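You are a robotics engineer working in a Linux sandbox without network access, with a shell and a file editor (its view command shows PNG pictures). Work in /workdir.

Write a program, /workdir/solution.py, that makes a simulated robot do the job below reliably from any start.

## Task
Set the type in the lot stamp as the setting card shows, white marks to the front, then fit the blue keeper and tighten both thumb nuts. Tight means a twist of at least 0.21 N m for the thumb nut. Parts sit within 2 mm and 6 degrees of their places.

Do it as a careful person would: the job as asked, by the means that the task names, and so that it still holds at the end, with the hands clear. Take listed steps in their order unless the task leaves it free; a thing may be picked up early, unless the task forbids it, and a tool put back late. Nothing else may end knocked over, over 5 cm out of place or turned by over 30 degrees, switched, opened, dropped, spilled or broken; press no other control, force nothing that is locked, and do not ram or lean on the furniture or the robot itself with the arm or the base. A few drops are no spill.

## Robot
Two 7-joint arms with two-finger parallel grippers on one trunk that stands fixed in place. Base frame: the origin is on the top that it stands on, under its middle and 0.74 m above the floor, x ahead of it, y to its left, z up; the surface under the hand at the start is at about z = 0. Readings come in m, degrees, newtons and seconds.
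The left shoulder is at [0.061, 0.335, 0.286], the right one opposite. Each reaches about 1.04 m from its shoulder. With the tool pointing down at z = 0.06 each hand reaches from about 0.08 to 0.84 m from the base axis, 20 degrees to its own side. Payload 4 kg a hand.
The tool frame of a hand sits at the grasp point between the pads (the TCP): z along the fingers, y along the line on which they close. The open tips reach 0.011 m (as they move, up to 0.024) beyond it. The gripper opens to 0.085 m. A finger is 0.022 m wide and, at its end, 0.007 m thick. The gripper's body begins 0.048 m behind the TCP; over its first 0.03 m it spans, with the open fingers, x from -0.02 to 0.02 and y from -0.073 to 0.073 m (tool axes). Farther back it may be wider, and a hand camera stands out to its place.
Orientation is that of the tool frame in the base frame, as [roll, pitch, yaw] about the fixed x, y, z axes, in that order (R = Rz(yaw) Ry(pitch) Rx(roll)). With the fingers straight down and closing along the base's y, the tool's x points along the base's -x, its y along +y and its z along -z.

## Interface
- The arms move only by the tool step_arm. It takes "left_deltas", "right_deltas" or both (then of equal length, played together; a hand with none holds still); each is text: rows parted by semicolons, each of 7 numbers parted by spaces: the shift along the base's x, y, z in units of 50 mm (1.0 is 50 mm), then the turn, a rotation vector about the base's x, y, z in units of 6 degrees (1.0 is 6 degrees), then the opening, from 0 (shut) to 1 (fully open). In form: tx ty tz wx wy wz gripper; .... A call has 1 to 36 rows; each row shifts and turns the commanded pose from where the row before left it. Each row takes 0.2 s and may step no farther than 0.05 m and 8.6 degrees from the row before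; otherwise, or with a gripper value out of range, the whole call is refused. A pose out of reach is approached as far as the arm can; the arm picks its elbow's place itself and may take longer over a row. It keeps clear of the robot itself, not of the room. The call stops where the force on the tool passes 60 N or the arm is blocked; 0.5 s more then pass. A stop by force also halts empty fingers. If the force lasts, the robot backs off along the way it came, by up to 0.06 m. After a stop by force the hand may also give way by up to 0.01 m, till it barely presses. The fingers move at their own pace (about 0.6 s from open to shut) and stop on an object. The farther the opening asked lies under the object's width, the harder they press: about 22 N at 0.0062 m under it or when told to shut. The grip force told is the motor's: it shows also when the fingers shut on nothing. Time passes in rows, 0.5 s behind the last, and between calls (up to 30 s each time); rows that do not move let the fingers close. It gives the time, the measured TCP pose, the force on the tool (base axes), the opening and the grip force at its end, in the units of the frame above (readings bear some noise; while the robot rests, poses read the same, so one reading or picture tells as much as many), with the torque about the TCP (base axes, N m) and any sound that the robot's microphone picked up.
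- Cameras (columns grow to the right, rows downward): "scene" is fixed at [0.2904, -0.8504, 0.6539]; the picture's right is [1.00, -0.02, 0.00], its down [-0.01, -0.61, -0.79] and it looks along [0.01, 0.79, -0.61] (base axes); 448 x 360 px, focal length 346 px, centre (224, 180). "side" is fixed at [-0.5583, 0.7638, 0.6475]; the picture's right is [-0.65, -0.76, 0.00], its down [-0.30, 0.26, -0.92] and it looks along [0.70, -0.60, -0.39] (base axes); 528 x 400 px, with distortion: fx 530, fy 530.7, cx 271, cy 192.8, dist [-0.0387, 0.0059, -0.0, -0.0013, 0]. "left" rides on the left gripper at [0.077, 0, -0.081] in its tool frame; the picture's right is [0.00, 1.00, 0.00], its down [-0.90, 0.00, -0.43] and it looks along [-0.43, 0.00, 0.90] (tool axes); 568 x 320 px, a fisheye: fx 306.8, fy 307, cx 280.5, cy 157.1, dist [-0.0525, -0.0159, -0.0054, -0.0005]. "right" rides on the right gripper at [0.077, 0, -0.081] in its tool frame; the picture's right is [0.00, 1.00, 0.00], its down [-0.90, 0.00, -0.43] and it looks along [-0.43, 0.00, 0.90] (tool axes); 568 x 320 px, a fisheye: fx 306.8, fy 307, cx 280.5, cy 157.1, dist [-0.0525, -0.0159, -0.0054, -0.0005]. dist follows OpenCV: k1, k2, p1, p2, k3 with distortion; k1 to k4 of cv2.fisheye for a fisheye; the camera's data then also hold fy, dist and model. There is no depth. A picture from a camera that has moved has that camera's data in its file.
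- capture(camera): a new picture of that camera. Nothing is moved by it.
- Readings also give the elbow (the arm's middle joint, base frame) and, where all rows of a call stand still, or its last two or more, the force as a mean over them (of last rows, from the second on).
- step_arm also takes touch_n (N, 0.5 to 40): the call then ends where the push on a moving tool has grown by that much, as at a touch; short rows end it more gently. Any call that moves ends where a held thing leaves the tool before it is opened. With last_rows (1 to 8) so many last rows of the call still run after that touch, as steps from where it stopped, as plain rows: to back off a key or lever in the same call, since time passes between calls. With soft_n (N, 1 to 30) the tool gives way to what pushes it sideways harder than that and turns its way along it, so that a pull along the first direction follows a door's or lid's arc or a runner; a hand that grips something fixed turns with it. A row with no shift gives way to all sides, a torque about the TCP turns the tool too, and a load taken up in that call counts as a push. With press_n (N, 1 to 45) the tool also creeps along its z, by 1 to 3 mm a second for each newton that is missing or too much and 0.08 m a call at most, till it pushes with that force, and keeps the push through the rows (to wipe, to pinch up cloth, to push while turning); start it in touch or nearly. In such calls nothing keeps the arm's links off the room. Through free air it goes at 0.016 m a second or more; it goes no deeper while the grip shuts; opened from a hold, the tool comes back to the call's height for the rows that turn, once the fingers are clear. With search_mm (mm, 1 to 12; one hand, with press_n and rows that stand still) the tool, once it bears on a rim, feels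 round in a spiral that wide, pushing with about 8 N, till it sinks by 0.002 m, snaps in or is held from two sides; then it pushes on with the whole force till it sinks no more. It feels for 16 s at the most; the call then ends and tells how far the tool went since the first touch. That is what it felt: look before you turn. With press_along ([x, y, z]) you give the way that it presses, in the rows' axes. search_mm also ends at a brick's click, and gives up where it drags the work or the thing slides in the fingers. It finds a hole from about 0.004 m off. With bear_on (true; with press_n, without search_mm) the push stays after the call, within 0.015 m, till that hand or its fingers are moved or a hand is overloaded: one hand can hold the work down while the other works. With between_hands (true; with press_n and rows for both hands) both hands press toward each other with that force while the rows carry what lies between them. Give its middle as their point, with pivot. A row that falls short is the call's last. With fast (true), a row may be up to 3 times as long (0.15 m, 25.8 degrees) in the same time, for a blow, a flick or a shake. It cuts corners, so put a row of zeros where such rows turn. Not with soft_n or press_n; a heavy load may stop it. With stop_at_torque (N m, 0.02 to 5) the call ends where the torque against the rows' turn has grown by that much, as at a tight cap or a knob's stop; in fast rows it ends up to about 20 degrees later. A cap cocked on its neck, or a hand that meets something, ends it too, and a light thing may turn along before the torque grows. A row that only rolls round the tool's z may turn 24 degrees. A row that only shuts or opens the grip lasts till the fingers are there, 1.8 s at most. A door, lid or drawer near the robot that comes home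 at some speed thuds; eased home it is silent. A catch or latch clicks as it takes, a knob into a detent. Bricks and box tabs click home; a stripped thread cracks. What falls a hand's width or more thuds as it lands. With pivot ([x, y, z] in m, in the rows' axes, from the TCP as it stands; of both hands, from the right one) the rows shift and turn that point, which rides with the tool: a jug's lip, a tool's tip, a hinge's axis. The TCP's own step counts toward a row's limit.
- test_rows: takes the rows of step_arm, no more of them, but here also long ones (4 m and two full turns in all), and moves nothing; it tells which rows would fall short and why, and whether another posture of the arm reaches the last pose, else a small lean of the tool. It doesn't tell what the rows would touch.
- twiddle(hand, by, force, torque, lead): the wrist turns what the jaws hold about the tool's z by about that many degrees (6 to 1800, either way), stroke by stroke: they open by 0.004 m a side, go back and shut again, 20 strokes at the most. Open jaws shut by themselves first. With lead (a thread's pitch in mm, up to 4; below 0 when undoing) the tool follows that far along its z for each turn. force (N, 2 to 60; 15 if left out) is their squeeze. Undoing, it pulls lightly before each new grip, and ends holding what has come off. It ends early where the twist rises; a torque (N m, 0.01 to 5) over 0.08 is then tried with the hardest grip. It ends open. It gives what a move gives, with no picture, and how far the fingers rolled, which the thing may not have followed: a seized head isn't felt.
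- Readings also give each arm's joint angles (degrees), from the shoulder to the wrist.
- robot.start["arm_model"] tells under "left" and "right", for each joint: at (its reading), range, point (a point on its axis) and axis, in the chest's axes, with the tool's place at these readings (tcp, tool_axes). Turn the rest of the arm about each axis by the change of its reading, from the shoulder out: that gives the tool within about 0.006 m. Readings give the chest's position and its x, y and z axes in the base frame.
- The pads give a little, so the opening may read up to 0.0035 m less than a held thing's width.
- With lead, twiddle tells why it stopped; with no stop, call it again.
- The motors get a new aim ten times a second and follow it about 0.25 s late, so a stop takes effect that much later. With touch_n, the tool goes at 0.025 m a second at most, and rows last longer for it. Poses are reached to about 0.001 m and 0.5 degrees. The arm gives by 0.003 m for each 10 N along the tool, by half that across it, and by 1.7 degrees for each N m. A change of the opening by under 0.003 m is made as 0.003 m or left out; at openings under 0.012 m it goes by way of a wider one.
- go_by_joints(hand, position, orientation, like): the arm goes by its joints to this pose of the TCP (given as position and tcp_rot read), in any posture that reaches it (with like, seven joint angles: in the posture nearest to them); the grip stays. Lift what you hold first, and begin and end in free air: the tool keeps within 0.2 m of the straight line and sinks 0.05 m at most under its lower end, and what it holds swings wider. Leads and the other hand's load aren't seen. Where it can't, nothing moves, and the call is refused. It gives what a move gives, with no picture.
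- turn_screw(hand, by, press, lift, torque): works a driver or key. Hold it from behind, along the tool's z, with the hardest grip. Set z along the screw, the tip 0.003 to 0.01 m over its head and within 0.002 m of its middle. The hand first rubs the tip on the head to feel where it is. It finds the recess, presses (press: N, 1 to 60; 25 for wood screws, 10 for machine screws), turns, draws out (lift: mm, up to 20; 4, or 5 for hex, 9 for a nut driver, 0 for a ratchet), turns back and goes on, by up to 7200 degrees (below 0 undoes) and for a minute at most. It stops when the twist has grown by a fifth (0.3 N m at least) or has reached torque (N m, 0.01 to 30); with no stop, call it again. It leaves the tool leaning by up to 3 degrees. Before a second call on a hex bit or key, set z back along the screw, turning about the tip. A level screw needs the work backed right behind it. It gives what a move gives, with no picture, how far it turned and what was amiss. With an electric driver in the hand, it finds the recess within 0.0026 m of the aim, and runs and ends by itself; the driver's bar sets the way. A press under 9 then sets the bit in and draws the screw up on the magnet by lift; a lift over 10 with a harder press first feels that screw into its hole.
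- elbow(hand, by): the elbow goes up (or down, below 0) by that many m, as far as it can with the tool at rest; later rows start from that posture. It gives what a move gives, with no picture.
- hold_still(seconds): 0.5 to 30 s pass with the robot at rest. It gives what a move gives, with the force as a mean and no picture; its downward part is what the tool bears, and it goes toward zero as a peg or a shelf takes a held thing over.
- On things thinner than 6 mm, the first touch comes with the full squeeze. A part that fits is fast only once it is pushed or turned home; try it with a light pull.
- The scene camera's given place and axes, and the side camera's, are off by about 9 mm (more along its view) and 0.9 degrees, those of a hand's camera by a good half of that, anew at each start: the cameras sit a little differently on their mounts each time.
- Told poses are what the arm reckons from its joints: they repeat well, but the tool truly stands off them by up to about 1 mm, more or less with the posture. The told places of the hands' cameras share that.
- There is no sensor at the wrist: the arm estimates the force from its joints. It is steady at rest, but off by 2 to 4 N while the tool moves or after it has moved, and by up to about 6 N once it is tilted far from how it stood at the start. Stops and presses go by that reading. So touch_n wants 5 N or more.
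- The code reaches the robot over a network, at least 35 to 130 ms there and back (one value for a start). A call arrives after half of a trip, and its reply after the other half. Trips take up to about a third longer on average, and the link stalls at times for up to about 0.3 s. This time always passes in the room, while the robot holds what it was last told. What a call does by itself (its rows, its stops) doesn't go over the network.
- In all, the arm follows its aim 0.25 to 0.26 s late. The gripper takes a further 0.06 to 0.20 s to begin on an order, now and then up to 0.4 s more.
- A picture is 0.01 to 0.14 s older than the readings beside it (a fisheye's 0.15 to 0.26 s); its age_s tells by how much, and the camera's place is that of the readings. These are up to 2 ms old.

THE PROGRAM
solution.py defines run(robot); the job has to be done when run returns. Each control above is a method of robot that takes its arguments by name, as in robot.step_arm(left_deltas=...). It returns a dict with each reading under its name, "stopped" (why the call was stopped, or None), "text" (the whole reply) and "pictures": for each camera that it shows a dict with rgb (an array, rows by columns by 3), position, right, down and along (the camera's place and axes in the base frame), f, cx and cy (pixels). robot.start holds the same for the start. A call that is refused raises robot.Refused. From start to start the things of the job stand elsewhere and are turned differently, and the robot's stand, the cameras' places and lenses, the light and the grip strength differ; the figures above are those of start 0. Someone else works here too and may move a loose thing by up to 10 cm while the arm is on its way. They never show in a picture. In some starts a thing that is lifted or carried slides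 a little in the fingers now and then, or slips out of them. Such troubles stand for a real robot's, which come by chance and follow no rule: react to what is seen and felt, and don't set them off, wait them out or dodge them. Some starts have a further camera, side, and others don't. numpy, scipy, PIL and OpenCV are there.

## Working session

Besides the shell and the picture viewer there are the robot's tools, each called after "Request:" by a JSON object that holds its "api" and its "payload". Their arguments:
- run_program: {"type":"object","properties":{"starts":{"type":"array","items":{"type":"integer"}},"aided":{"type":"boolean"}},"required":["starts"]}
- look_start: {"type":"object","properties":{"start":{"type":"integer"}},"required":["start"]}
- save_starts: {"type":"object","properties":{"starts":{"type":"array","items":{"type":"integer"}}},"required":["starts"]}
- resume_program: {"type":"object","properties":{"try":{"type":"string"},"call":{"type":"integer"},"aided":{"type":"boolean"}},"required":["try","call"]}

Start 0 reads:
time: 0.0
left_position: [0.4485, 0.0989, 0.2585]
left_tcp_rot: [-180.0, 0.0, -180.0]
left_force: [0.0, 0.0, 0.0]
left_moment: [0.0, 0.0, 0.0]
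left_grip_width: 0.0852
left_gripper_force: 0.1
left_joint angles: [10.5, 25.0, -30.0, 87.4, 12.9, 71.1, 137.7]
left_elbow: [0.2331, 0.3039, 0.6689]
right_position: [0.4548, -0.2978, 0.2776]
right_tcp_rot: [179.9, 0.1, -180.0]
right_force: [0.0, 0.0, 0.0]
right_moment: [0.0, 0.0, 0.0]
right_grip_width: 0.0852
right_gripper_force: 0.1
right_joint angles: [-45.2, 40.3, -87.7, 94.6, 40.5, 84.8, 133.9]
right_elbow: [0.2409, -0.5279, 0.611]
chest position: [-0.0002, -0.0, 0.2859]
chest axes: [[1.0, 0.0004, 0.0], [-0.0004, 1.0, 0.0], [0.0, 0.0, 1.0]]
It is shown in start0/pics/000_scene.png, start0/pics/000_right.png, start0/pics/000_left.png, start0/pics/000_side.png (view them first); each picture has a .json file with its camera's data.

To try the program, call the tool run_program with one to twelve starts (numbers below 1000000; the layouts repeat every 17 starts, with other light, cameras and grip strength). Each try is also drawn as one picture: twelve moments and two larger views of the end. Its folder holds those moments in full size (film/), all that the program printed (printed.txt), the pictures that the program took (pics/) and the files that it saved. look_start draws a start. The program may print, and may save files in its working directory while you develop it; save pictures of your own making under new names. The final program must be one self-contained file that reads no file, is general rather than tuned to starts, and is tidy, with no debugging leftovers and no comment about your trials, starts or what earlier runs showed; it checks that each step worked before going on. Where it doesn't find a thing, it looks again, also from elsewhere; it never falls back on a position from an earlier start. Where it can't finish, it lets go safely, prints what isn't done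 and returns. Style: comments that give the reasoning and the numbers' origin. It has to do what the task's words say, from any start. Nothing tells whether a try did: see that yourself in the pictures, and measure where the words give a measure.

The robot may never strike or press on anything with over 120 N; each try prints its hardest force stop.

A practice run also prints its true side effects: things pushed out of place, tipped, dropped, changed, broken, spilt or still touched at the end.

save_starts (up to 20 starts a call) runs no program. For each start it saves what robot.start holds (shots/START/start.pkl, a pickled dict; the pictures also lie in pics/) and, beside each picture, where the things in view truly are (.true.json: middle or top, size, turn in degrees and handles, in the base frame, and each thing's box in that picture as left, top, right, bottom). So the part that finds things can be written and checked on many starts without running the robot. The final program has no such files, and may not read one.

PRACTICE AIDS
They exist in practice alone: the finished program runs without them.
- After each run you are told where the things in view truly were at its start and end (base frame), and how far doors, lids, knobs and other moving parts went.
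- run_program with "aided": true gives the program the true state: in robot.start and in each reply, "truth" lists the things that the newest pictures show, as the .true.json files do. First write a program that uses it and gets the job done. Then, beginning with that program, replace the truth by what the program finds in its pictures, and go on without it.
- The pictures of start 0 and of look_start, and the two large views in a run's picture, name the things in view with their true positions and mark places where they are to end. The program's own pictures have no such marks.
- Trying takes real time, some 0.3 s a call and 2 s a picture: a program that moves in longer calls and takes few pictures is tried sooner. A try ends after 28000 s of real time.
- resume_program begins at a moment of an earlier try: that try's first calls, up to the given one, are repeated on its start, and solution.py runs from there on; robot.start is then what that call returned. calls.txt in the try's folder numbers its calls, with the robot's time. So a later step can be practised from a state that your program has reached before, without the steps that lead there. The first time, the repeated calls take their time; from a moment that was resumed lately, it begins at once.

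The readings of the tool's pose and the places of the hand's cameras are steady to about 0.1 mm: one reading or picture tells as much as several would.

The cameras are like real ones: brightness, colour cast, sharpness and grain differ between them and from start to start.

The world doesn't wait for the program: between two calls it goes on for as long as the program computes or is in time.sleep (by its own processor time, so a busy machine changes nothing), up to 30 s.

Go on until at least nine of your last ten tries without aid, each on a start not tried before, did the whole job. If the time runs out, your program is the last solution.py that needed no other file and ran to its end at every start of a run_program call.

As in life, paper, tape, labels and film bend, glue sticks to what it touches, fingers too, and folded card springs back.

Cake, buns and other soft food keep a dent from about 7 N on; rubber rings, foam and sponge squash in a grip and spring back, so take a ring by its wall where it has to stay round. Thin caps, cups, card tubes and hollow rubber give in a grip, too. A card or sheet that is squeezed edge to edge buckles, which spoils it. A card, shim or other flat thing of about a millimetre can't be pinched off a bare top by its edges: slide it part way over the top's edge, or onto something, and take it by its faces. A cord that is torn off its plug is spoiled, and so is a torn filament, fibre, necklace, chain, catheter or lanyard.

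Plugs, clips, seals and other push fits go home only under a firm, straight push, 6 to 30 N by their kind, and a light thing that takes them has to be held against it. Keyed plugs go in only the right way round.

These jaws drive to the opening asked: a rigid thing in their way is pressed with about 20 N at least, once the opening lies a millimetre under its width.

```bash
cd /workdir; ls -laR . | head -60; cat start0/pics/*.json; nproc; free -g; python3 -V
```

```text
.:
total 16
drwxr-xr-x  4 agent agent 4096 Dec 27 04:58 .
drwxr-xr-x 22 root  root  4096 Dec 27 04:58 ..
drwxr-xr-x  2 agent agent 4096 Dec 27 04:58 pics
drwxr-xr-x  3 agent agent 4096 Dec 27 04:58 start0

./pics:
total 8
drwxr-xr-x 2 agent agent 4096 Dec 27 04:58 .
drwxr-xr-x 4 agent agent 4096 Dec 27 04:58 ..

./start0:
total 12
drwxr-xr-x 3 agent agent 4096 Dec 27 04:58 .
drwxr-xr-x 4 agent agent 4096 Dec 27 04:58 ..
drwxr-xr-x 2 agent agent 4096 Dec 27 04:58 pics

./start0/pics:
total 1104
drwxr-xr-x 2 agent agent   4096 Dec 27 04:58 .
drwxr-xr-x 3 agent agent   4096 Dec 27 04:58 ..
-rw-r--r-- 1 agent agent    272 Jan  1  1970 000_left.json
-rw-r--r-- 1 agent agent 271708 Jan  1  1970 000_left.png
-rw-r--r-- 1 agent agent    274 Jan  1  1970 000_right.json
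-rw-r--r-- 1 agent agent 249274 Jan  1  1970 000_right.png
-rw-r--r-- 1 agent agent    198 Jan  1  1970 000_scene.json
-rw-r--r-- 1 agent agent 254541 Jan  1  1970 000_scene.png
-rw-r--r-- 1 agent agent    277 Jan  1  1970 000_side.json
-rw-r--r-- 1 agent agent 320007 Jan  1  1970 000_side.png
{"position": [0.3717, 0.0991, 0.3394], "right": [-0.0024, 1.0, 0.0005], "down": [0.9024, 0.002, 0.4309], "along": [0.4309, 0.0015, -0.9024], "f": 306.8, "cx": 280.5, "cy": 157.1, "fy": 307.0, "dist": [-0.0525, -0.0159, -0.0054, -0.0005], "model": "fisheye", "age_s": 0.18}{"position": [0.3781, -0.2979, 0.3591], "right": [-0.0019, 1.0, 0.0024], "down": [0.9014, 0.0006, 0.4332], "along": [0.4332, 0.003, -0.9014], "f": 306.8, "cx": 280.5, "cy": 157.1, "fy": 307.0, "dist": [-0.0525, -0.0159, -0.0054, -0.0005], "model": "fisheye", "age_s": 0.246}{"position": [0.2904, -0.8504, 0.6539], "right": [0.9999, -0.0164, 0.0], "down": [-0.0101, -0.6135, -0.7896], "along": [0.013, 0.7895, -0.6136], "f": 346.1, "cx": 224.0, "cy": 180.0, "age_s": 0.036}{"position": [-0.5583, 0.7638, 0.6475], "right": [-0.6503, -0.7596, 0.0], "down": [-0.2992, 0.2561, -0.9192], "along": [0.6982, -0.5978, -0.3939], "f": 530.0, "cx": 271.0, "cy": 192.8, "fy": 530.7, "dist": [-0.0387, 0.0059, -0.0, -0.0013, 0], "model": "radial", "age_s": 0.047}2
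               total        used        free      shared  buff/cache   available
Mem:               3           0           3           0           0           3
Swap:              0           0           0
Python 3.13.15
```

View /workdir/start0/pics/000_scene.png

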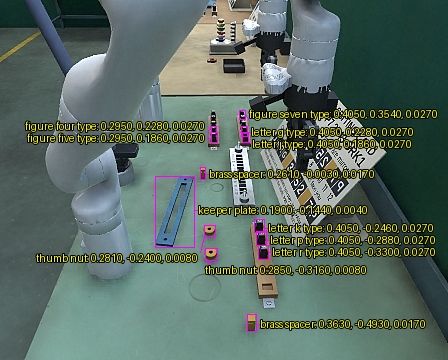

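View /workdir/start0/pics/000_right.png

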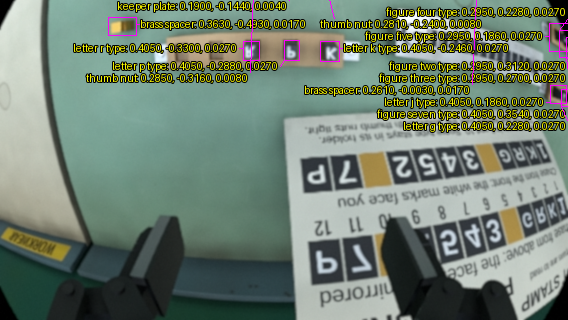

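View /workdir/start0/pics/000_left.png

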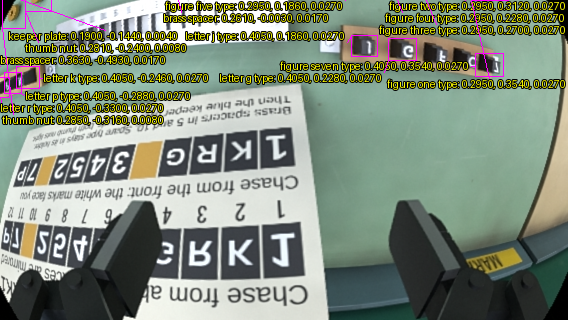

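View /workdir/start0/pics/000_side.png

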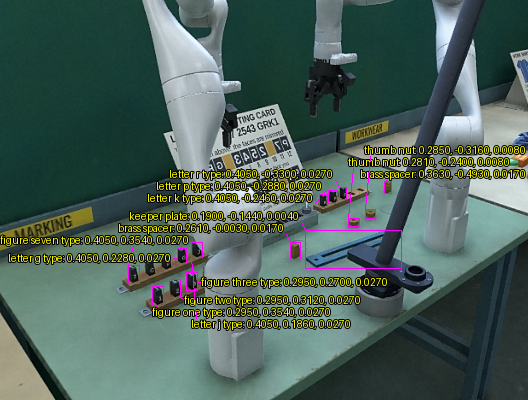

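Request:
{"api": "save_starts", "payload": {"starts": [0,1,2,3,4,5,6,7,8,9,10,11,12,13,14,15,16]}}

```text
shots/0: start.pkl, pics/000_scene.true.json, pics/000_right.true.json, pics/000_left.true.json, pics/000_side.true.json
shots/1: start.pkl, pics/000_scene.true.json, pics/000_right.true.json, pics/000_left.true.json, pics/000_side.true.json
shots/2: start.pkl, pics/000_scene.true.json, pics/000_right.true.json, pics/000_left.true.json, pics/000_side.true.json
shots/3: start.pkl, pics/000_scene.true.json, pics/000_right.true.json, pics/000_left.true.json, pics/000_side.true.json
shots/4: start.pkl, pics/000_scene.true.json, pics/000_right.true.json, pics/000_left.true.json, pics/000_side.true.json
shots/5: start.pkl, pics/000_scene.true.json, pics/000_right.true.json, pics/000_left.true.json, pics/000_side.true.json
shots/6: start.pkl, pics/000_scene.true.json, pics/000_right.true.json, pics/000_left.true.json, pics/000_side.true.json
shots/7: start.pkl, pics/000_scene.true.json, pics/000_right.true.json, pics/000_left.true.json, pics/000_side.true.json
shots/8: start.pkl, pics/000_scene.true.json, pics/000_right.true.json, pics/000_left.true.json, pics/000_side.true.json
shots/9: start.pkl, pics/000_scene.true.json, pics/000_right.true.json, pics/000_left.true.json, pics/000_side.true.json
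shots/10: start.pkl, pics/000_scene.true.json, pics/000_right.true.json, pics/000_left.true.json, pics/000_side.true.json
shots/11: start.pkl, pics/000_scene.true.json, pics/000_right.true.json, pics/000_left.true.json, pics/000_side.true.json
shots/12: start.pkl, pics/000_scene.true.json, pics/000_right.true.json, pics/000_left.true.json, pics/000_side.true.json
shots/13: start.pkl, pics/000_scene.true.json, pics/000_right.true.json, pics/000_left.true.json, pics/000_side.true.json
shots/14: start.pkl, pics/000_scene.true.json, pics/000_right.true.json, pics/000_left.true.json, pics/000_side.true.json
shots/15: start.pkl, pics/000_scene.true.json, pics/000_right.true.json, pics/000_left.true.json, pics/000_side.true.json
shots/16: start.pkl, pics/000_scene.true.json, pics/000_right.true.json, pics/000_left.true.json, pics/000_side.true.json
```

Request:
{"api": "look_start", "payload": {"start": 1}}

```text
time: 0.0
left_position: [0.5058, 0.371, 0.3135]
left_tcp_rot: [179.9, 0.1, -180.0]
left_force: [0.0, 0.0, 0.0]
left_moment: [0.0, 0.0, 0.0]
left_grip_width: 0.0851
left_gripper_force: 0.1
left_joint angles: [34.5, 27.3, 63.6, 83.3, -24.4, 84.1, -151.1]
left_elbow: [0.228, 0.2251, 0.6571]
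right_position: [0.4397, -0.1341, 0.2817]
right_tcp_rot: [-180.0, 0.0, 180.0]
right_force: [0.0, 0.0, 0.0]
right_moment: [0.0, 0.0, 0.0]
right_grip_width: 0.0851
right_gripper_force: 0.1
right_joint angles: [0.9, 21.9, -37.5, 89.0, 13.7, 73.7, 139.8]
right_elbow: [0.2129, -0.3342, 0.678]
chest position: [-0.0001, 0.0001, 0.2859]
chest axes: [[1.0, 0.0004, 0.0], [-0.0004, 1.0, 0.0], [0.0, 0.0, 1.0]]
pictures: runs/002_start1/pics/000_scene.png, runs/002_start1/pics/000_right.png, runs/002_start1/pics/000_left.png, runs/002_start1/pics/000_side.png
```

```bash
cd /workdir; ls shots/0 shots/0/pics; cat shots/0/pics/000_scene.true.json; echo; python3 -c "
import pickle
d=pickle.load(open('shots/0/start.pkl','rb'))
for k,v in d.items():
    if k=='pictures':
        for c,p in v.items(): print(c,{a:(b.shape if a=='rgb' else b) for a,b in p.items()})
    else: print(k,repr(v))
"; pip list 2>/dev/null
```

```text
shots/0:
pics
start.pkl

shots/0/pics:
000_left.json
000_left.png
000_left.true.json
000_right.json
000_right.png
000_right.true.json
000_scene.json
000_scene.png
000_scene.true.json
000_side.json
000_side.png
000_side.true.json
{"time_s": 0.0, "things": [{"name": "letter p type", "centre": [0.405, -0.288, 0.027], "size": [0.014, 0.02, 0.039], "yaw": -90.0, "tilt": 0, "foot_top_z": [0.008, 0.047], "box": [256, 231, 266, 245]}, {"name": "figure seven type", "centre": [0.405, 0.354, 0.027], "size": [0.014, 0.02, 0.039], "yaw": -90.0, "tilt": 0, "foot_top_z": [0.008, 0.047], "box": [239, 110, 245, 119]}, {"name": "brass spacer", "centre": [0.363, -0.493, 0.017], "size": [0.014, 0.02, 0.034], "yaw": 179.0, "tilt": 0, "foot_top_z": [0.0, 0.034], "box": [247, 314, 256, 331]}, {"name": "figure two type", "centre": [0.295, 0.312, 0.027], "size": [0.014, 0.02, 0.039], "yaw":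 -90.0, "tilt": 0, "foot_top_z": [0.008, 0.047]}, {"name": "figure five type", "centre": [0.295, 0.186, 0.027], "size": [0.014, 0.02, 0.039], "yaw": -90.0, "tilt": 0, "foot_top_z": [0.008, 0.047], "box": [211, 132, 217, 142]}, {"name": "figure four type", "centre": [0.295, 0.228, 0.027], "size": [0.014, 0.02, 0.039], "yaw": -90.0, "tilt": 0, "foot_top_z": [0.008, 0.047], "box": [211, 126, 216, 132]}, {"name": "figure three type", "centre": [0.295, 0.27, 0.027], "size": [0.014, 0.02, 0.039], "yaw": -90.0, "tilt": 0, "foot_top_z": [0.008, 0.047]}, {"name": "brass spacer", "centre": [0.261, -0.003, 0.017], "size": [0.014, 0.02, 0.034], "yaw": 4.0, "tilt": 0, "foot_top_z": [0.0, 0.034], "box": [200, 167, 205, 179]}, {"name": "letter g type", "centre": [0.405, 0.228, 0.027], "size": [0.014, 0.02, 0.039], "yaw": -90.0, "tilt": 0, "foot_top_z": [0.008, 0.047], "box": [241, 126, 247, 136]}, {"name": "letter r type", "centre": [0.405, -0.33, 0.027], "size": [0.014, 0.02, 0.039], "yaw": -90.0, "tilt": 0, "foot_top_z": [0.008, 0.047], "box": [258, 245, 268, 259]}, {"name": "letter k type", "centre": [0.405, -0.246, 0.027], "size": [0.014, 0.02, 0.039], "yaw": -90.0, "tilt": 0, "foot_top_z": [0.008, 0.047], "box": [254, 219, 264, 232]}, {"name": "figure one type", "centre": [0.295, 0.354, 0.027], "size": [0.014, 0.02, 0.039], "yaw": -90.0, "tilt": 0, "foot_top_z": [0.008, 0.047]}, {"name": "keeper plate", "centre": [0.19, -0.144, 0.004], "size": [0.276, 0.044, 0.008], "yaw": 82.0, "tilt": 0, "foot_top_z": [0.0, 0.008], "box": [155, 176, 194, 247]}, {"name": "thumb nut", "centre": [0.281, -0.24, 0.008], "size": [0.028, 0.028, 0.016], "yaw": -113.0, "tilt": 0, "foot_top_z": [0.0, 0.016], "box": [204, 225, 215, 236]}, {"name": "thumb nut", "centre": [0.285, -0.316, 0.008], "size": [0.028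, 0.028, 0.016], "yaw": -78.0, "tilt": 0, "foot_top_z": [0.0, 0.016], "box": [205, 248, 217, 260]}, {"name": "letter j type", "centre": [0.405, 0.186, 0.027], "size": [0.014, 0.02, 0.039], "yaw": -90.0, "tilt": 0, "foot_top_z": [0.008, 0.047], "box": [242, 132, 248, 142]}]}
stopped None
text 'time: 0.0\nleft_position: [0.4485, 0.0989, 0.2585]\nleft_tcp_rot: [-180.0, 0.0, -180.0]\nleft_force: [0.0, 0.0, 0.0]\nleft_moment: [0.0, 0.0, 0.0]\nleft_grip_width: 0.0852\nleft_gripper_force: 0.1\nleft_joint angles: [10.5, 25.0, -30.0, 87.4, 12.9, 71.1, 137.7]\nleft_elbow: [0.2331, 0.3039, 0.6689]\nright_position: [0.4548, -0.2978, 0.2776]\nright_tcp_rot: [179.9, 0.1, -180.0]\nright_force: [0.0, 0.0, 0.0]\nright_moment: [0.0, 0.0, 0.0]\nright_grip_width: 0.0852\nright_gripper_force: 0.1\nright_joint angles: [-45.2, 40.3, -87.7, 94.6, 40.5, 84.8, 133.9]\nright_elbow: [0.2409, -0.5279, 0.611]\nchest position: [-0.0002, -0.0, 0.2859]\nchest axes: [[1.0, 0.0004, 0.0], [-0.0004, 1.0, 0.0], [0.0, 0.0, 1.0]]'
time 0.0
left_position [0.4485, 0.0989, 0.2585]
left_tcp_rot [-180.0, 0.0, -180.0]
left_force [0.0, 0.0, 0.0]
left_moment [0.0, 0.0, 0.0]
left_grip_width 0.0852
left_gripper_force 0.1
left_joint angles [10.5, 25.0, -30.0, 87.4, 12.9, 71.1, 137.7]
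left_elbow [0.2331, 0.3039, 0.6689]
right_position [0.4548, -0.2978, 0.2776]
right_tcp_rot [179.9, 0.1, -180.0]
right_force [0.0, 0.0, 0.0]
right_moment [0.0, 0.0, 0.0]
right_grip_width 0.0852
right_gripper_force 0.1
right_joint angles [-45.2, 40.3, -87.7, 94.6, 40.5, 84.8, 133.9]
right_elbow [0.2409, -0.5279, 0.611]
chest position [-0.0002, -0.0, 0.2859]
chest axes [[1.0, 0.0004, 0.0], [-0.0004, 1.0, 0.0], [0.0, 0.0, 1.0]]
scene {'position': array([ 0.2904, -0.8504,  0.6539]), 'right': array([ 0.9999, -0.0164,  0.    ]), 'down': array([-0.0101, -0.6135, -0.7896]), 'along': array([ 0.013 ,  0.7895, -0.6136]), 'f': 346.1, 'cx': 224.0, 'cy': 180.0, 'age_s': 0.036, 'rgb': (360, 448, 3)}
right {'position': array([ 0.3781, -0.2979,  0.3591]), 'right': array([-0.0019,  1.    ,  0.0024]), 'down': array([9.014e-01, 6.000e-04, 4.332e-01]), 'along': array([ 0.4332,  0.003 , -0.9014]), 'f': 306.8, 'cx': 280.5, 'cy': 157.1, 'fy': 307.0, 'dist': array([-0.0525, -0.0159, -0.0054, -0.0005]), 'model': 'fisheye', 'age_s': 0.246, 'rgb': (320, 568, 3)}
left {'position': array([0.3717, 0.0991, 0.3394]), 'right': array([-2.4e-03,  1.0e+00,  5.0e-04]), 'down': array([0.9024, 0.002 , 0.4309]), 'along': array([ 0.4309,  0.0015, -0.9024]), 'f': 306.8, 'cx': 280.5, 'cy': 157.1, 'fy': 307.0, 'dist': array([-0.0525, -0.0159, -0.0054, -0.0005]), 'model': 'fisheye', 'age_s': 0.18, 'rgb': (320, 568, 3)}
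side {'position': array([-0.5583,  0.7638,  0.6475]), 'right': array([-0.6503, -0.7596,  0.    ]), 'down': array([-0.2992,  0.2561, -0.9192]), 'along': array([ 0.6982, -0.5978, -0.3939]), 'f': 530.0, 'cx': 271.0, 'cy': 192.8, 'fy': 530.7, 'dist': array([-0.0387,  0.0059, -0.    , -0.0013,  0.    ]), 'model': 'radial', 'age_s': 0.047, 'rgb': (400, 528, 3)}
arm_model {'left': {'at': [10.48, 24.98, -29.99, 87.42, 12.86, 71.05, 137.73], 'range': [[-175.0, 175.0], [-126.0, 126.0], [-175.0, 175.0], [2.0, 145.0], [-175.0, 175.0], [-117.0, 117.0], [-175.0, 175.0]], 'point': [[0.06, 0.33, -0.1283], [0.061, 0.3353, 0.0], [0.1495, 0.3254, 0.1907], [0.233, 0.3043, 0.3828], [0.3749, 0.1666, 0.3165], [0.4488, 0.099, 0.2821], [0.4487, 0.0988, 0.1147]], 'axis': [[0.0, 0.0, -1.0], [0.1819, 0.9833, 0.0], [0.4152, -0.0768, 0.9065], [0.603, 0.7693, -0.211], [0.6992, -0.6371, -0.3245], [0.6734, 0.7393, -0.0005], [-0.0002, -0.0005, -1.0]], 'slides': [False, False, False, False, False, False, False], 'tcp': [0.4486, 0.0988, -0.0274], 'tool_axes': [[-1.0, 0.001, 0.0002], [0.001, 1.0, -0.0005], [-0.0002, -0.0005, -1.0]]}, 'right': {'at': [-45.18, 40.35, -87.69, 94.64, 40.52, 84.84, 133.87], 'range': [[-175.0, 175.0], [-126.0, 126.0], [-175.0, 175.0], [2.0, 145.0], [-175.0, 175.0], [-117.0, 117.0], [-175.0, 175.0]], 'point': [[0.06, -0.33, -0.1283], [0.0562, -0.3338, 0.0], [0.1477, -0.4349, 0.1604], [0.2404, -0.5279, 0.3248], [0.3812, -0.3747, 0.3107], [0.4543, -0.2986, 0.3014], [0.4545, -0.2983, 0.134]], 'axis': [[0.0, 0.0, 1.0], [0.7094, 0.7048, 0.0], [-0.4563, 0.4593, -0.7621], [-0.5082, 0.5686, 0.6469], [-0.6911, -0.7175, 0.0876], [-0.7203, 0.6937, -0.0004], [-0.0019, -0.0014, 1.0]], 'slides': [False, False, False, False, False, False, False], 'tcp': [0.4548, -0.2981, -0.0081], 'tool_axes': [[-1.0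, 0.001, -0.0019], [0.001, 1.0, 0.0014], [0.0019, 0.0014, -1.0]]}}
```

View /workdir/runs/002_start1/pics/000_scene.png

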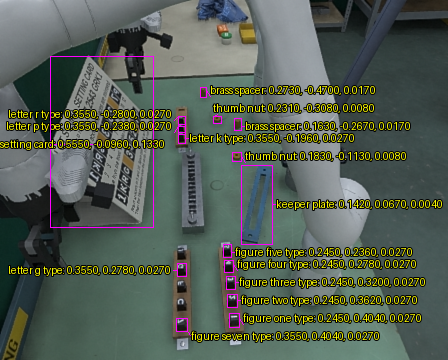

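```bash
cd /workdir; cat > dump.py <<'E'
import json,glob,pickle,sys
for s in range(17):
    T={}
    for f in glob.glob(f'shots/{s}/pics/*.true.json'):
        for t in json.load(open(f))['things']:
            T[(t['name'],tuple(t['centre']))]=t
    d=pickle.load(open(f'shots/{s}/start.pkl','rb'))
    print('==',s,d['left_position'],d['right_position'],d['chest position'],{c:(p['rgb'].shape,[round(x,2) for x in p['position']],p['f'],p.get('model')) for c,p in d['pictures'].items()})
    if s<int(sys.argv[1]):
      for k in sorted(T):
        t=T[k]; print('  ',t['name'],t['centre'],t['size'],t['yaw'],t['tilt'],{a:b for a,b in t.items() if a not in('name','centre','size','yaw','tilt','box','foot_top_z')})
E
python3 dump.py 5
```

```text
== 0 [0.4485, 0.0989, 0.2585] [0.4548, -0.2978, 0.2776] [-0.0002, -0.0, 0.2859] {'scene': ((360, 448, 3), [np.float64(0.29), np.float64(-0.85), np.float64(0.65)], 346.1, None), 'right': ((320, 568, 3), [np.float64(0.38), np.float64(-0.3), np.float64(0.36)], 306.8, 'fisheye'), 'left': ((320, 568, 3), [np.float64(0.37), np.float64(0.1), np.float64(0.34)], 306.8, 'fisheye'), 'side': ((400, 528, 3), [np.float64(-0.56), np.float64(0.76), np.float64(0.65)], 530.0, 'radial')}
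   brass spacer [0.261, -0.003, 0.017] [0.014, 0.02, 0.034] 4.0 0 {}
   brass spacer [0.363, -0.493, 0.017] [0.014, 0.02, 0.034] 179.0 0 {}
   figure five type [0.295, 0.186, 0.027] [0.014, 0.02, 0.039] -90.0 0 {}
   figure four type [0.295, 0.228, 0.027] [0.014, 0.02, 0.039] -90.0 0 {}
   figure one type [0.295, 0.354, 0.027] [0.014, 0.02, 0.039] -90.0 0 {}
   figure seven type [0.405, 0.354, 0.027] [0.014, 0.02, 0.039] -90.0 0 {}
   figure three type [0.295, 0.27, 0.027] [0.014, 0.02, 0.039] -90.0 0 {}
   figure two type [0.295, 0.312, 0.027] [0.014, 0.02, 0.039] -90.0 0 {}
   keeper plate [0.19, -0.144, 0.004] [0.276, 0.044, 0.008] 82.0 0 {}
   letter g type [0.405, 0.228, 0.027] [0.014, 0.02, 0.039] -90.0 0 {}
   letter j type [0.405, 0.186, 0.027] [0.014, 0.02, 0.039] -90.0 0 {}
   letter k type [0.405, -0.246, 0.027] [0.014, 0.02, 0.039] -90.0 0 {}
   letter p type [0.405, -0.288, 0.027] [0.014, 0.02, 0.039] -90.0 0 {}
   letter r type [0.405, -0.33, 0.027] [0.014, 0.02, 0.039] -90.0 0 {}
   thumb nut [0.281, -0.24, 0.008] [0.028, 0.028, 0.016] -113.0 0 {}
   thumb nut [0.285, -0.316, 0.008] [0.028, 0.028, 0.016] -78.0 0 {}
== 1 [0.5058, 0.371, 0.3135] [0.4397, -0.1341, 0.2817] [-0.0001, 0.0001, 0.2859] {'scene': ((360, 448, 3), [np.float64(0.29), np.float64(0.69), np.float64(0.78)], 349.8, None), 'right': ((320, 568, 3), [np.float64(0.36), np.float64(-0.13), np.float64(0.36)], 306.8, 'fisheye'), 'left': ((320, 568, 3), [np.float64(0.43), np.float64(0.37), np.float64(0.39)], 306.8, 'fisheye'), 'side': ((400, 528, 3), [np.float64(-0.46), np.float64(-1.05), np.float64(0.51)], 530.0, 'radial')}
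   brass spacer [0.163, -0.267, 0.017] [0.014, 0.02, 0.034] -56.0 0 {}
   brass spacer [0.273, -0.47, 0.017] [0.014, 0.02, 0.034] 72.0 0 {}
   figure five type [0.245, 0.236, 0.027] [0.014, 0.02, 0.039] -90.0 0 {}
   figure four type [0.245, 0.278, 0.027] [0.014, 0.02, 0.039] -90.0 0 {}
   figure one type [0.245, 0.404, 0.027] [0.014, 0.02, 0.039] -90.0 0 {}
   figure seven type [0.355, 0.404, 0.027] [0.014, 0.02, 0.039] -90.0 0 {}
   figure three type [0.245, 0.32, 0.027] [0.014, 0.02, 0.039] -90.0 0 {}
   figure two type [0.245, 0.362, 0.027] [0.014, 0.02, 0.039] -90.0 0 {}
   keeper plate [0.142, 0.067, 0.004] [0.276, 0.044, 0.008] 72.0 0 {}
   letter g type [0.355, 0.278, 0.027] [0.014, 0.02, 0.039] -90.0 0 {}
   letter k type [0.355, -0.196, 0.027] [0.014, 0.02, 0.039] -90.0 0 {}
   letter p type [0.355, -0.238, 0.027] [0.014, 0.02, 0.039] -90.0 0 {}
   letter r type [0.355, -0.28, 0.027] [0.014, 0.02, 0.039] -90.0 0 {}
   setting card [0.555, -0.096, 0.133] [0.42, 0.193, 0.265] -91.0 0 {}
   thumb nut [0.183, -0.113, 0.008] [0.028, 0.028, 0.016] -79.0 0 {}
   thumb nut [0.231, -0.308, 0.008] [0.028, 0.028, 0.016] 155.0 0 {}
== 2 [0.4383, 0.1393, 0.2714] [0.4762, -0.2622, 0.3485] [0.0, 0.0, 0.2856] {'scene': ((360, 448, 3), [np.float64(0.39), np.float64(-0.66), np.float64(0.84)], 387.3, None), 'right': ((320, 568, 3), [np.float64(0.4), np.float64(-0.26), np.float64(0.43)], 306.8, 'fisheye'), 'left': ((320, 568, 3), [np.float64(0.36), np.float64(0.14), np.float64(0.35)], 306.8, 'fisheye'), 'side': ((400, 528, 3), [np.float64(0.18), np.float64(0.81), np.float64(0.4)], 481.0, 'radial')}
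   brass spacer [0.341, -0.463, 0.017] [0.014, 0.02, 0.034] 83.0 0 {}
   brass spacer [0.484, -0.338, 0.017] [0.014, 0.02, 0.034] 83.0 0 {}
   figure five type [0.295, 0.186, 0.027] [0.014, 0.02, 0.039] -90.0 0 {}
   figure four type [0.295, 0.228, 0.027] [0.014, 0.02, 0.039] -90.0 0 {}
   figure one type [0.295, 0.354, 0.027] [0.014, 0.02, 0.039] -90.0 0 {}
   figure seven type [0.405, 0.354, 0.027] [0.014, 0.02, 0.039] -90.0 0 {}
   figure three type [0.295, 0.27, 0.027] [0.014, 0.02, 0.039] -90.0 0 {}
   figure two type [0.295, 0.312, 0.027] [0.014, 0.02, 0.039] -90.0 0 {}
   keeper plate [0.166, 0.009, 0.004] [0.276, 0.044, 0.008] 84.0 0 {}
   letter g type [0.405, 0.228, 0.027] [0.014, 0.02, 0.039] -90.0 0 {}
   letter k type [0.405, -0.246, 0.027] [0.014, 0.02, 0.039] -90.0 0 {}
   letter p type [0.405, -0.288, 0.027] [0.014, 0.02, 0.039] -90.0 0 {}
   letter r type [0.405, -0.33, 0.027] [0.014, 0.02, 0.039] -90.0 0 {}
   setting card [0.563, 0.087, 0.133] [0.42, 0.193, 0.265] -95.0 0 {}
   thumb nut [0.278, -0.147, 0.008] [0.028, 0.028, 0.016] -53.0 0 {}
   thumb nut [0.329, -0.236, 0.008] [0.028, 0.028, 0.016] -44.0 0 {}
== 3 [0.4108, 0.2064, 0.3366] [0.4311, -0.1593, 0.3096] [0.0001, 0.0, 0.2856] {'scene': ((360, 448, 3), [np.float64(0.2), np.float64(0.58), np.float64(0.81)], 385.5, None), 'right': ((320, 568, 3), [np.float64(0.35), np.float64(-0.16), np.float64(0.39)], 306.8, 'fisheye'), 'left': ((320, 568, 3), [np.float64(0.33), np.float64(0.21), np.float64(0.42)], 306.8, 'fisheye'), 'side': ((400, 528, 3), [np.float64(-0.61), np.float64(-0.84), np.float64(0.42)], 530.0, 'radial')}
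   brass spacer [0.226, -0.161, 0.017] [0.014, 0.02, 0.034] 90.0 0 {}
   brass spacer [0.286, -0.148, 0.017] [0.014, 0.02, 0.034] -107.0 0 {}
   figure five type [0.295, 0.186, 0.027] [0.014, 0.02, 0.039] -90.0 0 {}
   figure four type [0.295, 0.228, 0.027] [0.014, 0.02, 0.039] -90.0 0 {}
   figure one type [0.295, 0.354, 0.027] [0.014, 0.02, 0.039] -90.0 0 {}
   figure seven type [0.405, 0.354, 0.027] [0.014, 0.02, 0.039] -90.0 0 {}
   figure three type [0.295, 0.27, 0.027] [0.014, 0.02, 0.039] -90.0 0 {}
   figure two type [0.295, 0.312, 0.027] [0.014, 0.02, 0.039] -90.0 0 {}
   keeper plate [0.184, 0.002, 0.004] [0.276, 0.044, 0.008] -67.0 0 {}
   letter g type [0.405, 0.228, 0.027] [0.014, 0.02, 0.039] -90.0 0 {}
   letter k type [0.405, -0.246, 0.027] [0.014, 0.02, 0.039] -90.0 0 {}
   letter p type [0.405, -0.288, 0.027] [0.014, 0.02, 0.039] -90.0 0 {}
   letter r type [0.405, -0.33, 0.027] [0.014, 0.02, 0.039] -90.0 0 {}
   setting card [0.556, -0.028, 0.133] [0.42, 0.193, 0.265] -91.0 0 {}
   thumb nut [0.337, -0.379, 0.008] [0.028, 0.028, 0.016] -39.0 0 {}
   thumb nut [0.351, -0.272, 0.008] [0.028, 0.028, 0.016] -85.0 0 {}
== 4 [0.4174, 0.1922, 0.3378] [0.4452, -0.1167, 0.3062] [0.0, -0.0001, 0.2858] {'scene': ((360, 448, 3), [np.float64(0.32), np.float64(-0.88), np.float64(0.95)], 494.5, None), 'right': ((320, 568, 3), [np.float64(0.37), np.float64(-0.12), np.float64(0.39)], 306.8, 'fisheye'), 'left': ((320, 568, 3), [np.float64(0.34), np.float64(0.19), np.float64(0.42)], 306.8, 'fisheye'), 'side': ((400, 528, 3), [np.float64(-0.61), np.float64(0.87), np.float64(0.43)], 530.0, 'radial')}
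   brass spacer [0.202, -0.316, 0.017] [0.014, 0.02, 0.034] 81.0 0 {}
   brass spacer [0.204, -0.197, 0.017] [0.014, 0.02, 0.034] 75.0 0 {}
   figure five type [0.245, 0.236, 0.027] [0.014, 0.02, 0.039] -90.0 0 {}
   figure four type [0.245, 0.278, 0.027] [0.014, 0.02, 0.039] -90.0 0 {}
   figure one type [0.245, 0.404, 0.027] [0.014, 0.02, 0.039] -90.0 0 {}
   figure seven type [0.355, 0.404, 0.027] [0.014, 0.02, 0.039] -90.0 0 {}
   figure three type [0.245, 0.32, 0.027] [0.014, 0.02, 0.039] -90.0 0 {}
   figure two type [0.245, 0.362, 0.027] [0.014, 0.02, 0.039] -90.0 0 {}
   keeper plate [0.127, -0.087, 0.004] [0.276, 0.044, 0.008] 100.0 0 {}
   letter g type [0.355, 0.278, 0.027] [0.014, 0.02, 0.039] -90.0 0 {}
   letter k type [0.355, -0.196, 0.027] [0.014, 0.02, 0.039] -90.0 0 {}
   letter p type [0.355, -0.238, 0.027] [0.014, 0.02, 0.039] -90.0 0 {}
   letter r type [0.355, -0.28, 0.027] [0.014, 0.02, 0.039] -90.0 0 {}
   setting card [0.526, 0.008, 0.133] [0.42, 0.193, 0.265] -92.0 0 {}
   thumb nut [0.26, -0.137, 0.008] [0.028, 0.028, 0.016] -98.0 0 {}
   thumb nut [0.267, -0.26, 0.008] [0.028, 0.028, 0.016] 0.0 0 {}
== 5 [0.5393, 0.0671, 0.2935] [0.4427, -0.3147, 0.3037] [-0.0001, -0.0, 0.2858] {'scene': ((360, 448, 3), [np.float64(-0.25), np.float64(0.44), np.float64(1.1)], 494.5, None), 'right': ((320, 568, 3), [np.float64(0.37), np.float64(-0.31), np.float64(0.39)], 306.8, 'fisheye'), 'left': ((320, 568, 3), [np.float64(0.46), np.float64(0.07), np.float64(0.37)], 306.8, 'fisheye'), 'side': ((400, 528, 3), [np.float64(0.06), np.float64(-0.84), np.float64(0.51)], 465.8, 'radial')}
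== 6 [0.4407, 0.1304, 0.2913] [0.5171, -0.2923, 0.2779] [0.0, -0.0, 0.2859] {'scene': ((360, 448, 3), [np.float64(0.28), np.float64(-0.75), np.float64(0.63)], 371.7, None), 'right': ((320, 568, 3), [np.float64(0.44), np.float64(-0.29), np.float64(0.36)], 306.8, 'fisheye'), 'left': ((320, 568, 3), [np.float64(0.36), np.float64(0.13), np.float64(0.37)], 306.8, 'fisheye'), 'side': ((400, 528, 3), [np.float64(-0.73), np.float64(-1.16), np.float64(0.65)], 530.0, 'radial')}
== 7 [0.43, 0.1629, 0.2483] [0.4848, -0.2453, 0.2771] [-0.0001, -0.0001, 0.2858] {'scene': ((360, 448, 3), [np.float64(-0.45), np.float64(0.96), np.float64(1.25)], 494.5, None), 'right': ((320, 568, 3), [np.float64(0.41), np.float64(-0.25), np.float64(0.36)], 306.8, 'fisheye'), 'left': ((320, 568, 3), [np.float64(0.35), np.float64(0.16), np.float64(0.33)], 306.8, 'fisheye'), 'side': ((400, 528, 3), [np.float64(0.15), np.float64(0.79), np.float64(0.49)], 452.2, 'radial')}
== 8 [0.4334, 0.1533, 0.277] [0.4856, -0.2457, 0.328] [0.0001, 0.0001, 0.2858] {'scene': ((360, 448, 3), [np.float64(-0.33), np.float64(-0.96), np.float64(1.45)], 494.5, None), 'right': ((320, 568, 3), [np.float64(0.41), np.float64(-0.25), np.float64(0.41)], 306.8, 'fisheye'), 'left': ((320, 568, 3), [np.float64(0.36), np.float64(0.15), np.float64(0.36)], 306.8, 'fisheye'), 'side': ((400, 528, 3), [np.float64(0.19), np.float64(-0.95), np.float64(0.38)], 530.0, 'radial')}
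== 9 [0.4174, 0.1923, 0.3071] [0.4385, -0.1381, 0.2949] [-0.0002, -0.0, 0.2858] {'scene': ((360, 448, 3), [np.float64(0.14), np.float64(0.71), np.float64(0.72)], 366.7, None), 'right': ((320, 568, 3), [np.float64(0.36), np.float64(-0.14), np.float64(0.38)], 306.8, 'fisheye'), 'left': ((320, 568, 3), [np.float64(0.34), np.float64(0.19), np.float64(0.39)], 306.8, 'fisheye'), 'side': ((400, 528, 3), [np.float64(-0.17), np.float64(1.51), np.float64(0.7)], 530.0, 'radial')}
== 10 [0.4895, 0.5717, 0.2536] [0.3697, 0.0702, 0.3254] [-0.0001, 0.0, 0.2858] {'scene': ((360, 448, 3), [np.float64(-0.38), np.float64(0.01), np.float64(0.67)], 424.9, None), 'right': ((320, 568, 3), [np.float64(0.29), np.float64(0.07), np.float64(0.41)], 306.8, 'fisheye'), 'left': ((320, 568, 3), [np.float64(0.41), np.float64(0.57), np.float64(0.33)], 306.8, 'fisheye'), 'side': ((400, 528, 3), [np.float64(0.55), np.float64(1.04), np.float64(0.42)], 515.8, 'radial')}
== 11 [0.5426, 0.0284, 0.2941] [0.4937, -0.488, 0.3183] [0.0001, 0.0001, 0.2858] {'scene': ((360, 448, 3), [np.float64(0.42), np.float64(-1.0), np.float64(1.03)], 494.5, None), 'right': ((320, 568, 3), [np.float64(0.42), np.float64(-0.49), np.float64(0.4)], 306.8, 'fisheye'), 'left': ((320, 568, 3), [np.float64(0.47), np.float64(0.03), np.float64(0.37)], 306.8, 'fisheye'), 'side': ((400, 528, 3), [np.float64(0.14), np.float64(0.75), np.float64(0.31)], 530.0, 'radial')}
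== 12 [0.4587, 0.0366, 0.2566] [0.4436, -0.3916, 0.2574] [-0.0, -0.0001, 0.2857] {'scene': ((360, 448, 3), [np.float64(0.24), np.float64(-1.14), np.float64(0.94)], 484.5, None), 'right': ((320, 568, 3), [np.float64(0.37), np.float64(-0.39), np.float64(0.34)], 306.8, 'fisheye'), 'left': ((320, 568, 3), [np.float64(0.38), np.float64(0.04), np.float64(0.34)], 306.8, 'fisheye'), 'side': ((400, 528, 3), [np.float64(0.04), np.float64(0.7), np.float64(0.37)], 530.0, 'radial')}
== 13 [0.3756, 0.0317, 0.2651] [0.4951, -0.4908, 0.3079] [-0.0, -0.0001, 0.2857] {'scene': ((360, 448, 3), [np.float64(0.13), np.float64(0.65), np.float64(0.62)], 393.1, None), 'right': ((320, 568, 3), [np.float64(0.42), np.float64(-0.49), np.float64(0.39)], 306.8, 'fisheye'), 'left': ((320, 568, 3), [np.float64(0.3), np.float64(0.03), np.float64(0.35)], 306.8, 'fisheye'), 'side': ((400, 528, 3), [np.float64(0.57), np.float64(-0.97), np.float64(0.35)], 504.5, 'radial')}
== 14 [0.4303, 0.1621, 0.2757] [0.4279, -0.1693, 0.2599] [0.0, -0.0001, 0.2857] {'scene': ((360, 448, 3), [np.float64(0.13), np.float64(-0.75), np.float64(0.69)], 380.2, None), 'right': ((320, 568, 3), [np.float64(0.35), np.float64(-0.17), np.float64(0.34)], 306.8, 'fisheye'), 'left': ((320, 568, 3), [np.float64(0.35), np.float64(0.16), np.float64(0.36)], 306.8, 'fisheye'), 'side': ((400, 528, 3), [np.float64(-0.06), np.float64(-0.15), np.float64(0.99)], 440.5, 'radial')}
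== 15 [0.4387, 0.1368, 0.3291] [0.4173, -0.1933, 0.3292] [0.0, -0.0001, 0.2858] {'scene': ((360, 448, 3), [np.float64(0.27), np.float64(0.56), np.float64(0.88)], 415.8, None), 'right': ((320, 568, 3), [np.float64(0.34), np.float64(-0.19), np.float64(0.41)], 306.8, 'fisheye'), 'left': ((320, 568, 3), [np.float64(0.36), np.float64(0.14), np.float64(0.41)], 306.8, 'fisheye'), 'side': ((400, 528, 3), [np.float64(0.09), np.float64(1.16), np.float64(0.46)], 530.0, 'radial')}
== 16 [0.542, 0.0358, 0.3528] [0.4918, -0.4044, 0.2952] [-0.0, 0.0, 0.2859] {'scene': ((360, 448, 3), [np.float64(0.59), np.float64(0.55), np.float64(0.66)], 381.0, None), 'right': ((320, 568, 3), [np.float64(0.41), np.float64(-0.4), np.float64(0.38)], 306.8, 'fisheye'), 'left': ((320, 568, 3), [np.float64(0.47), np.float64(0.04), np.float64(0.43)], 306.8, 'fisheye'), 'side': ((400, 528, 3), [np.float64(0.13), np.float64(-0.96), np.float64(0.31)], 504.1, 'radial')}
```

```bash
cd /workdir; python3 -c "
import cv2,numpy as np
ims=[]
for s in range(17):
    im=cv2.imread(f'shots/{s}/pics/000_scene.png')
    im=cv2.resize(im,(448,360));cv2.putText(im,str(s),(5,25),0,1,(0,0,255),2)
    ims.append(im)
while len(ims)<18: ims.append(ims[0]*0)
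cv2.imwrite('pics/scenes_a.png',np.vstack([np.hstack(ims[i:i+3]) for i in range(0,9,3)]))
cv2.imwrite('pics/scenes_b.png',np.vstack([np.hstack(ims[i:i+3]) for i in range(9,18,3)]))
"
```

```text
(no output)
```

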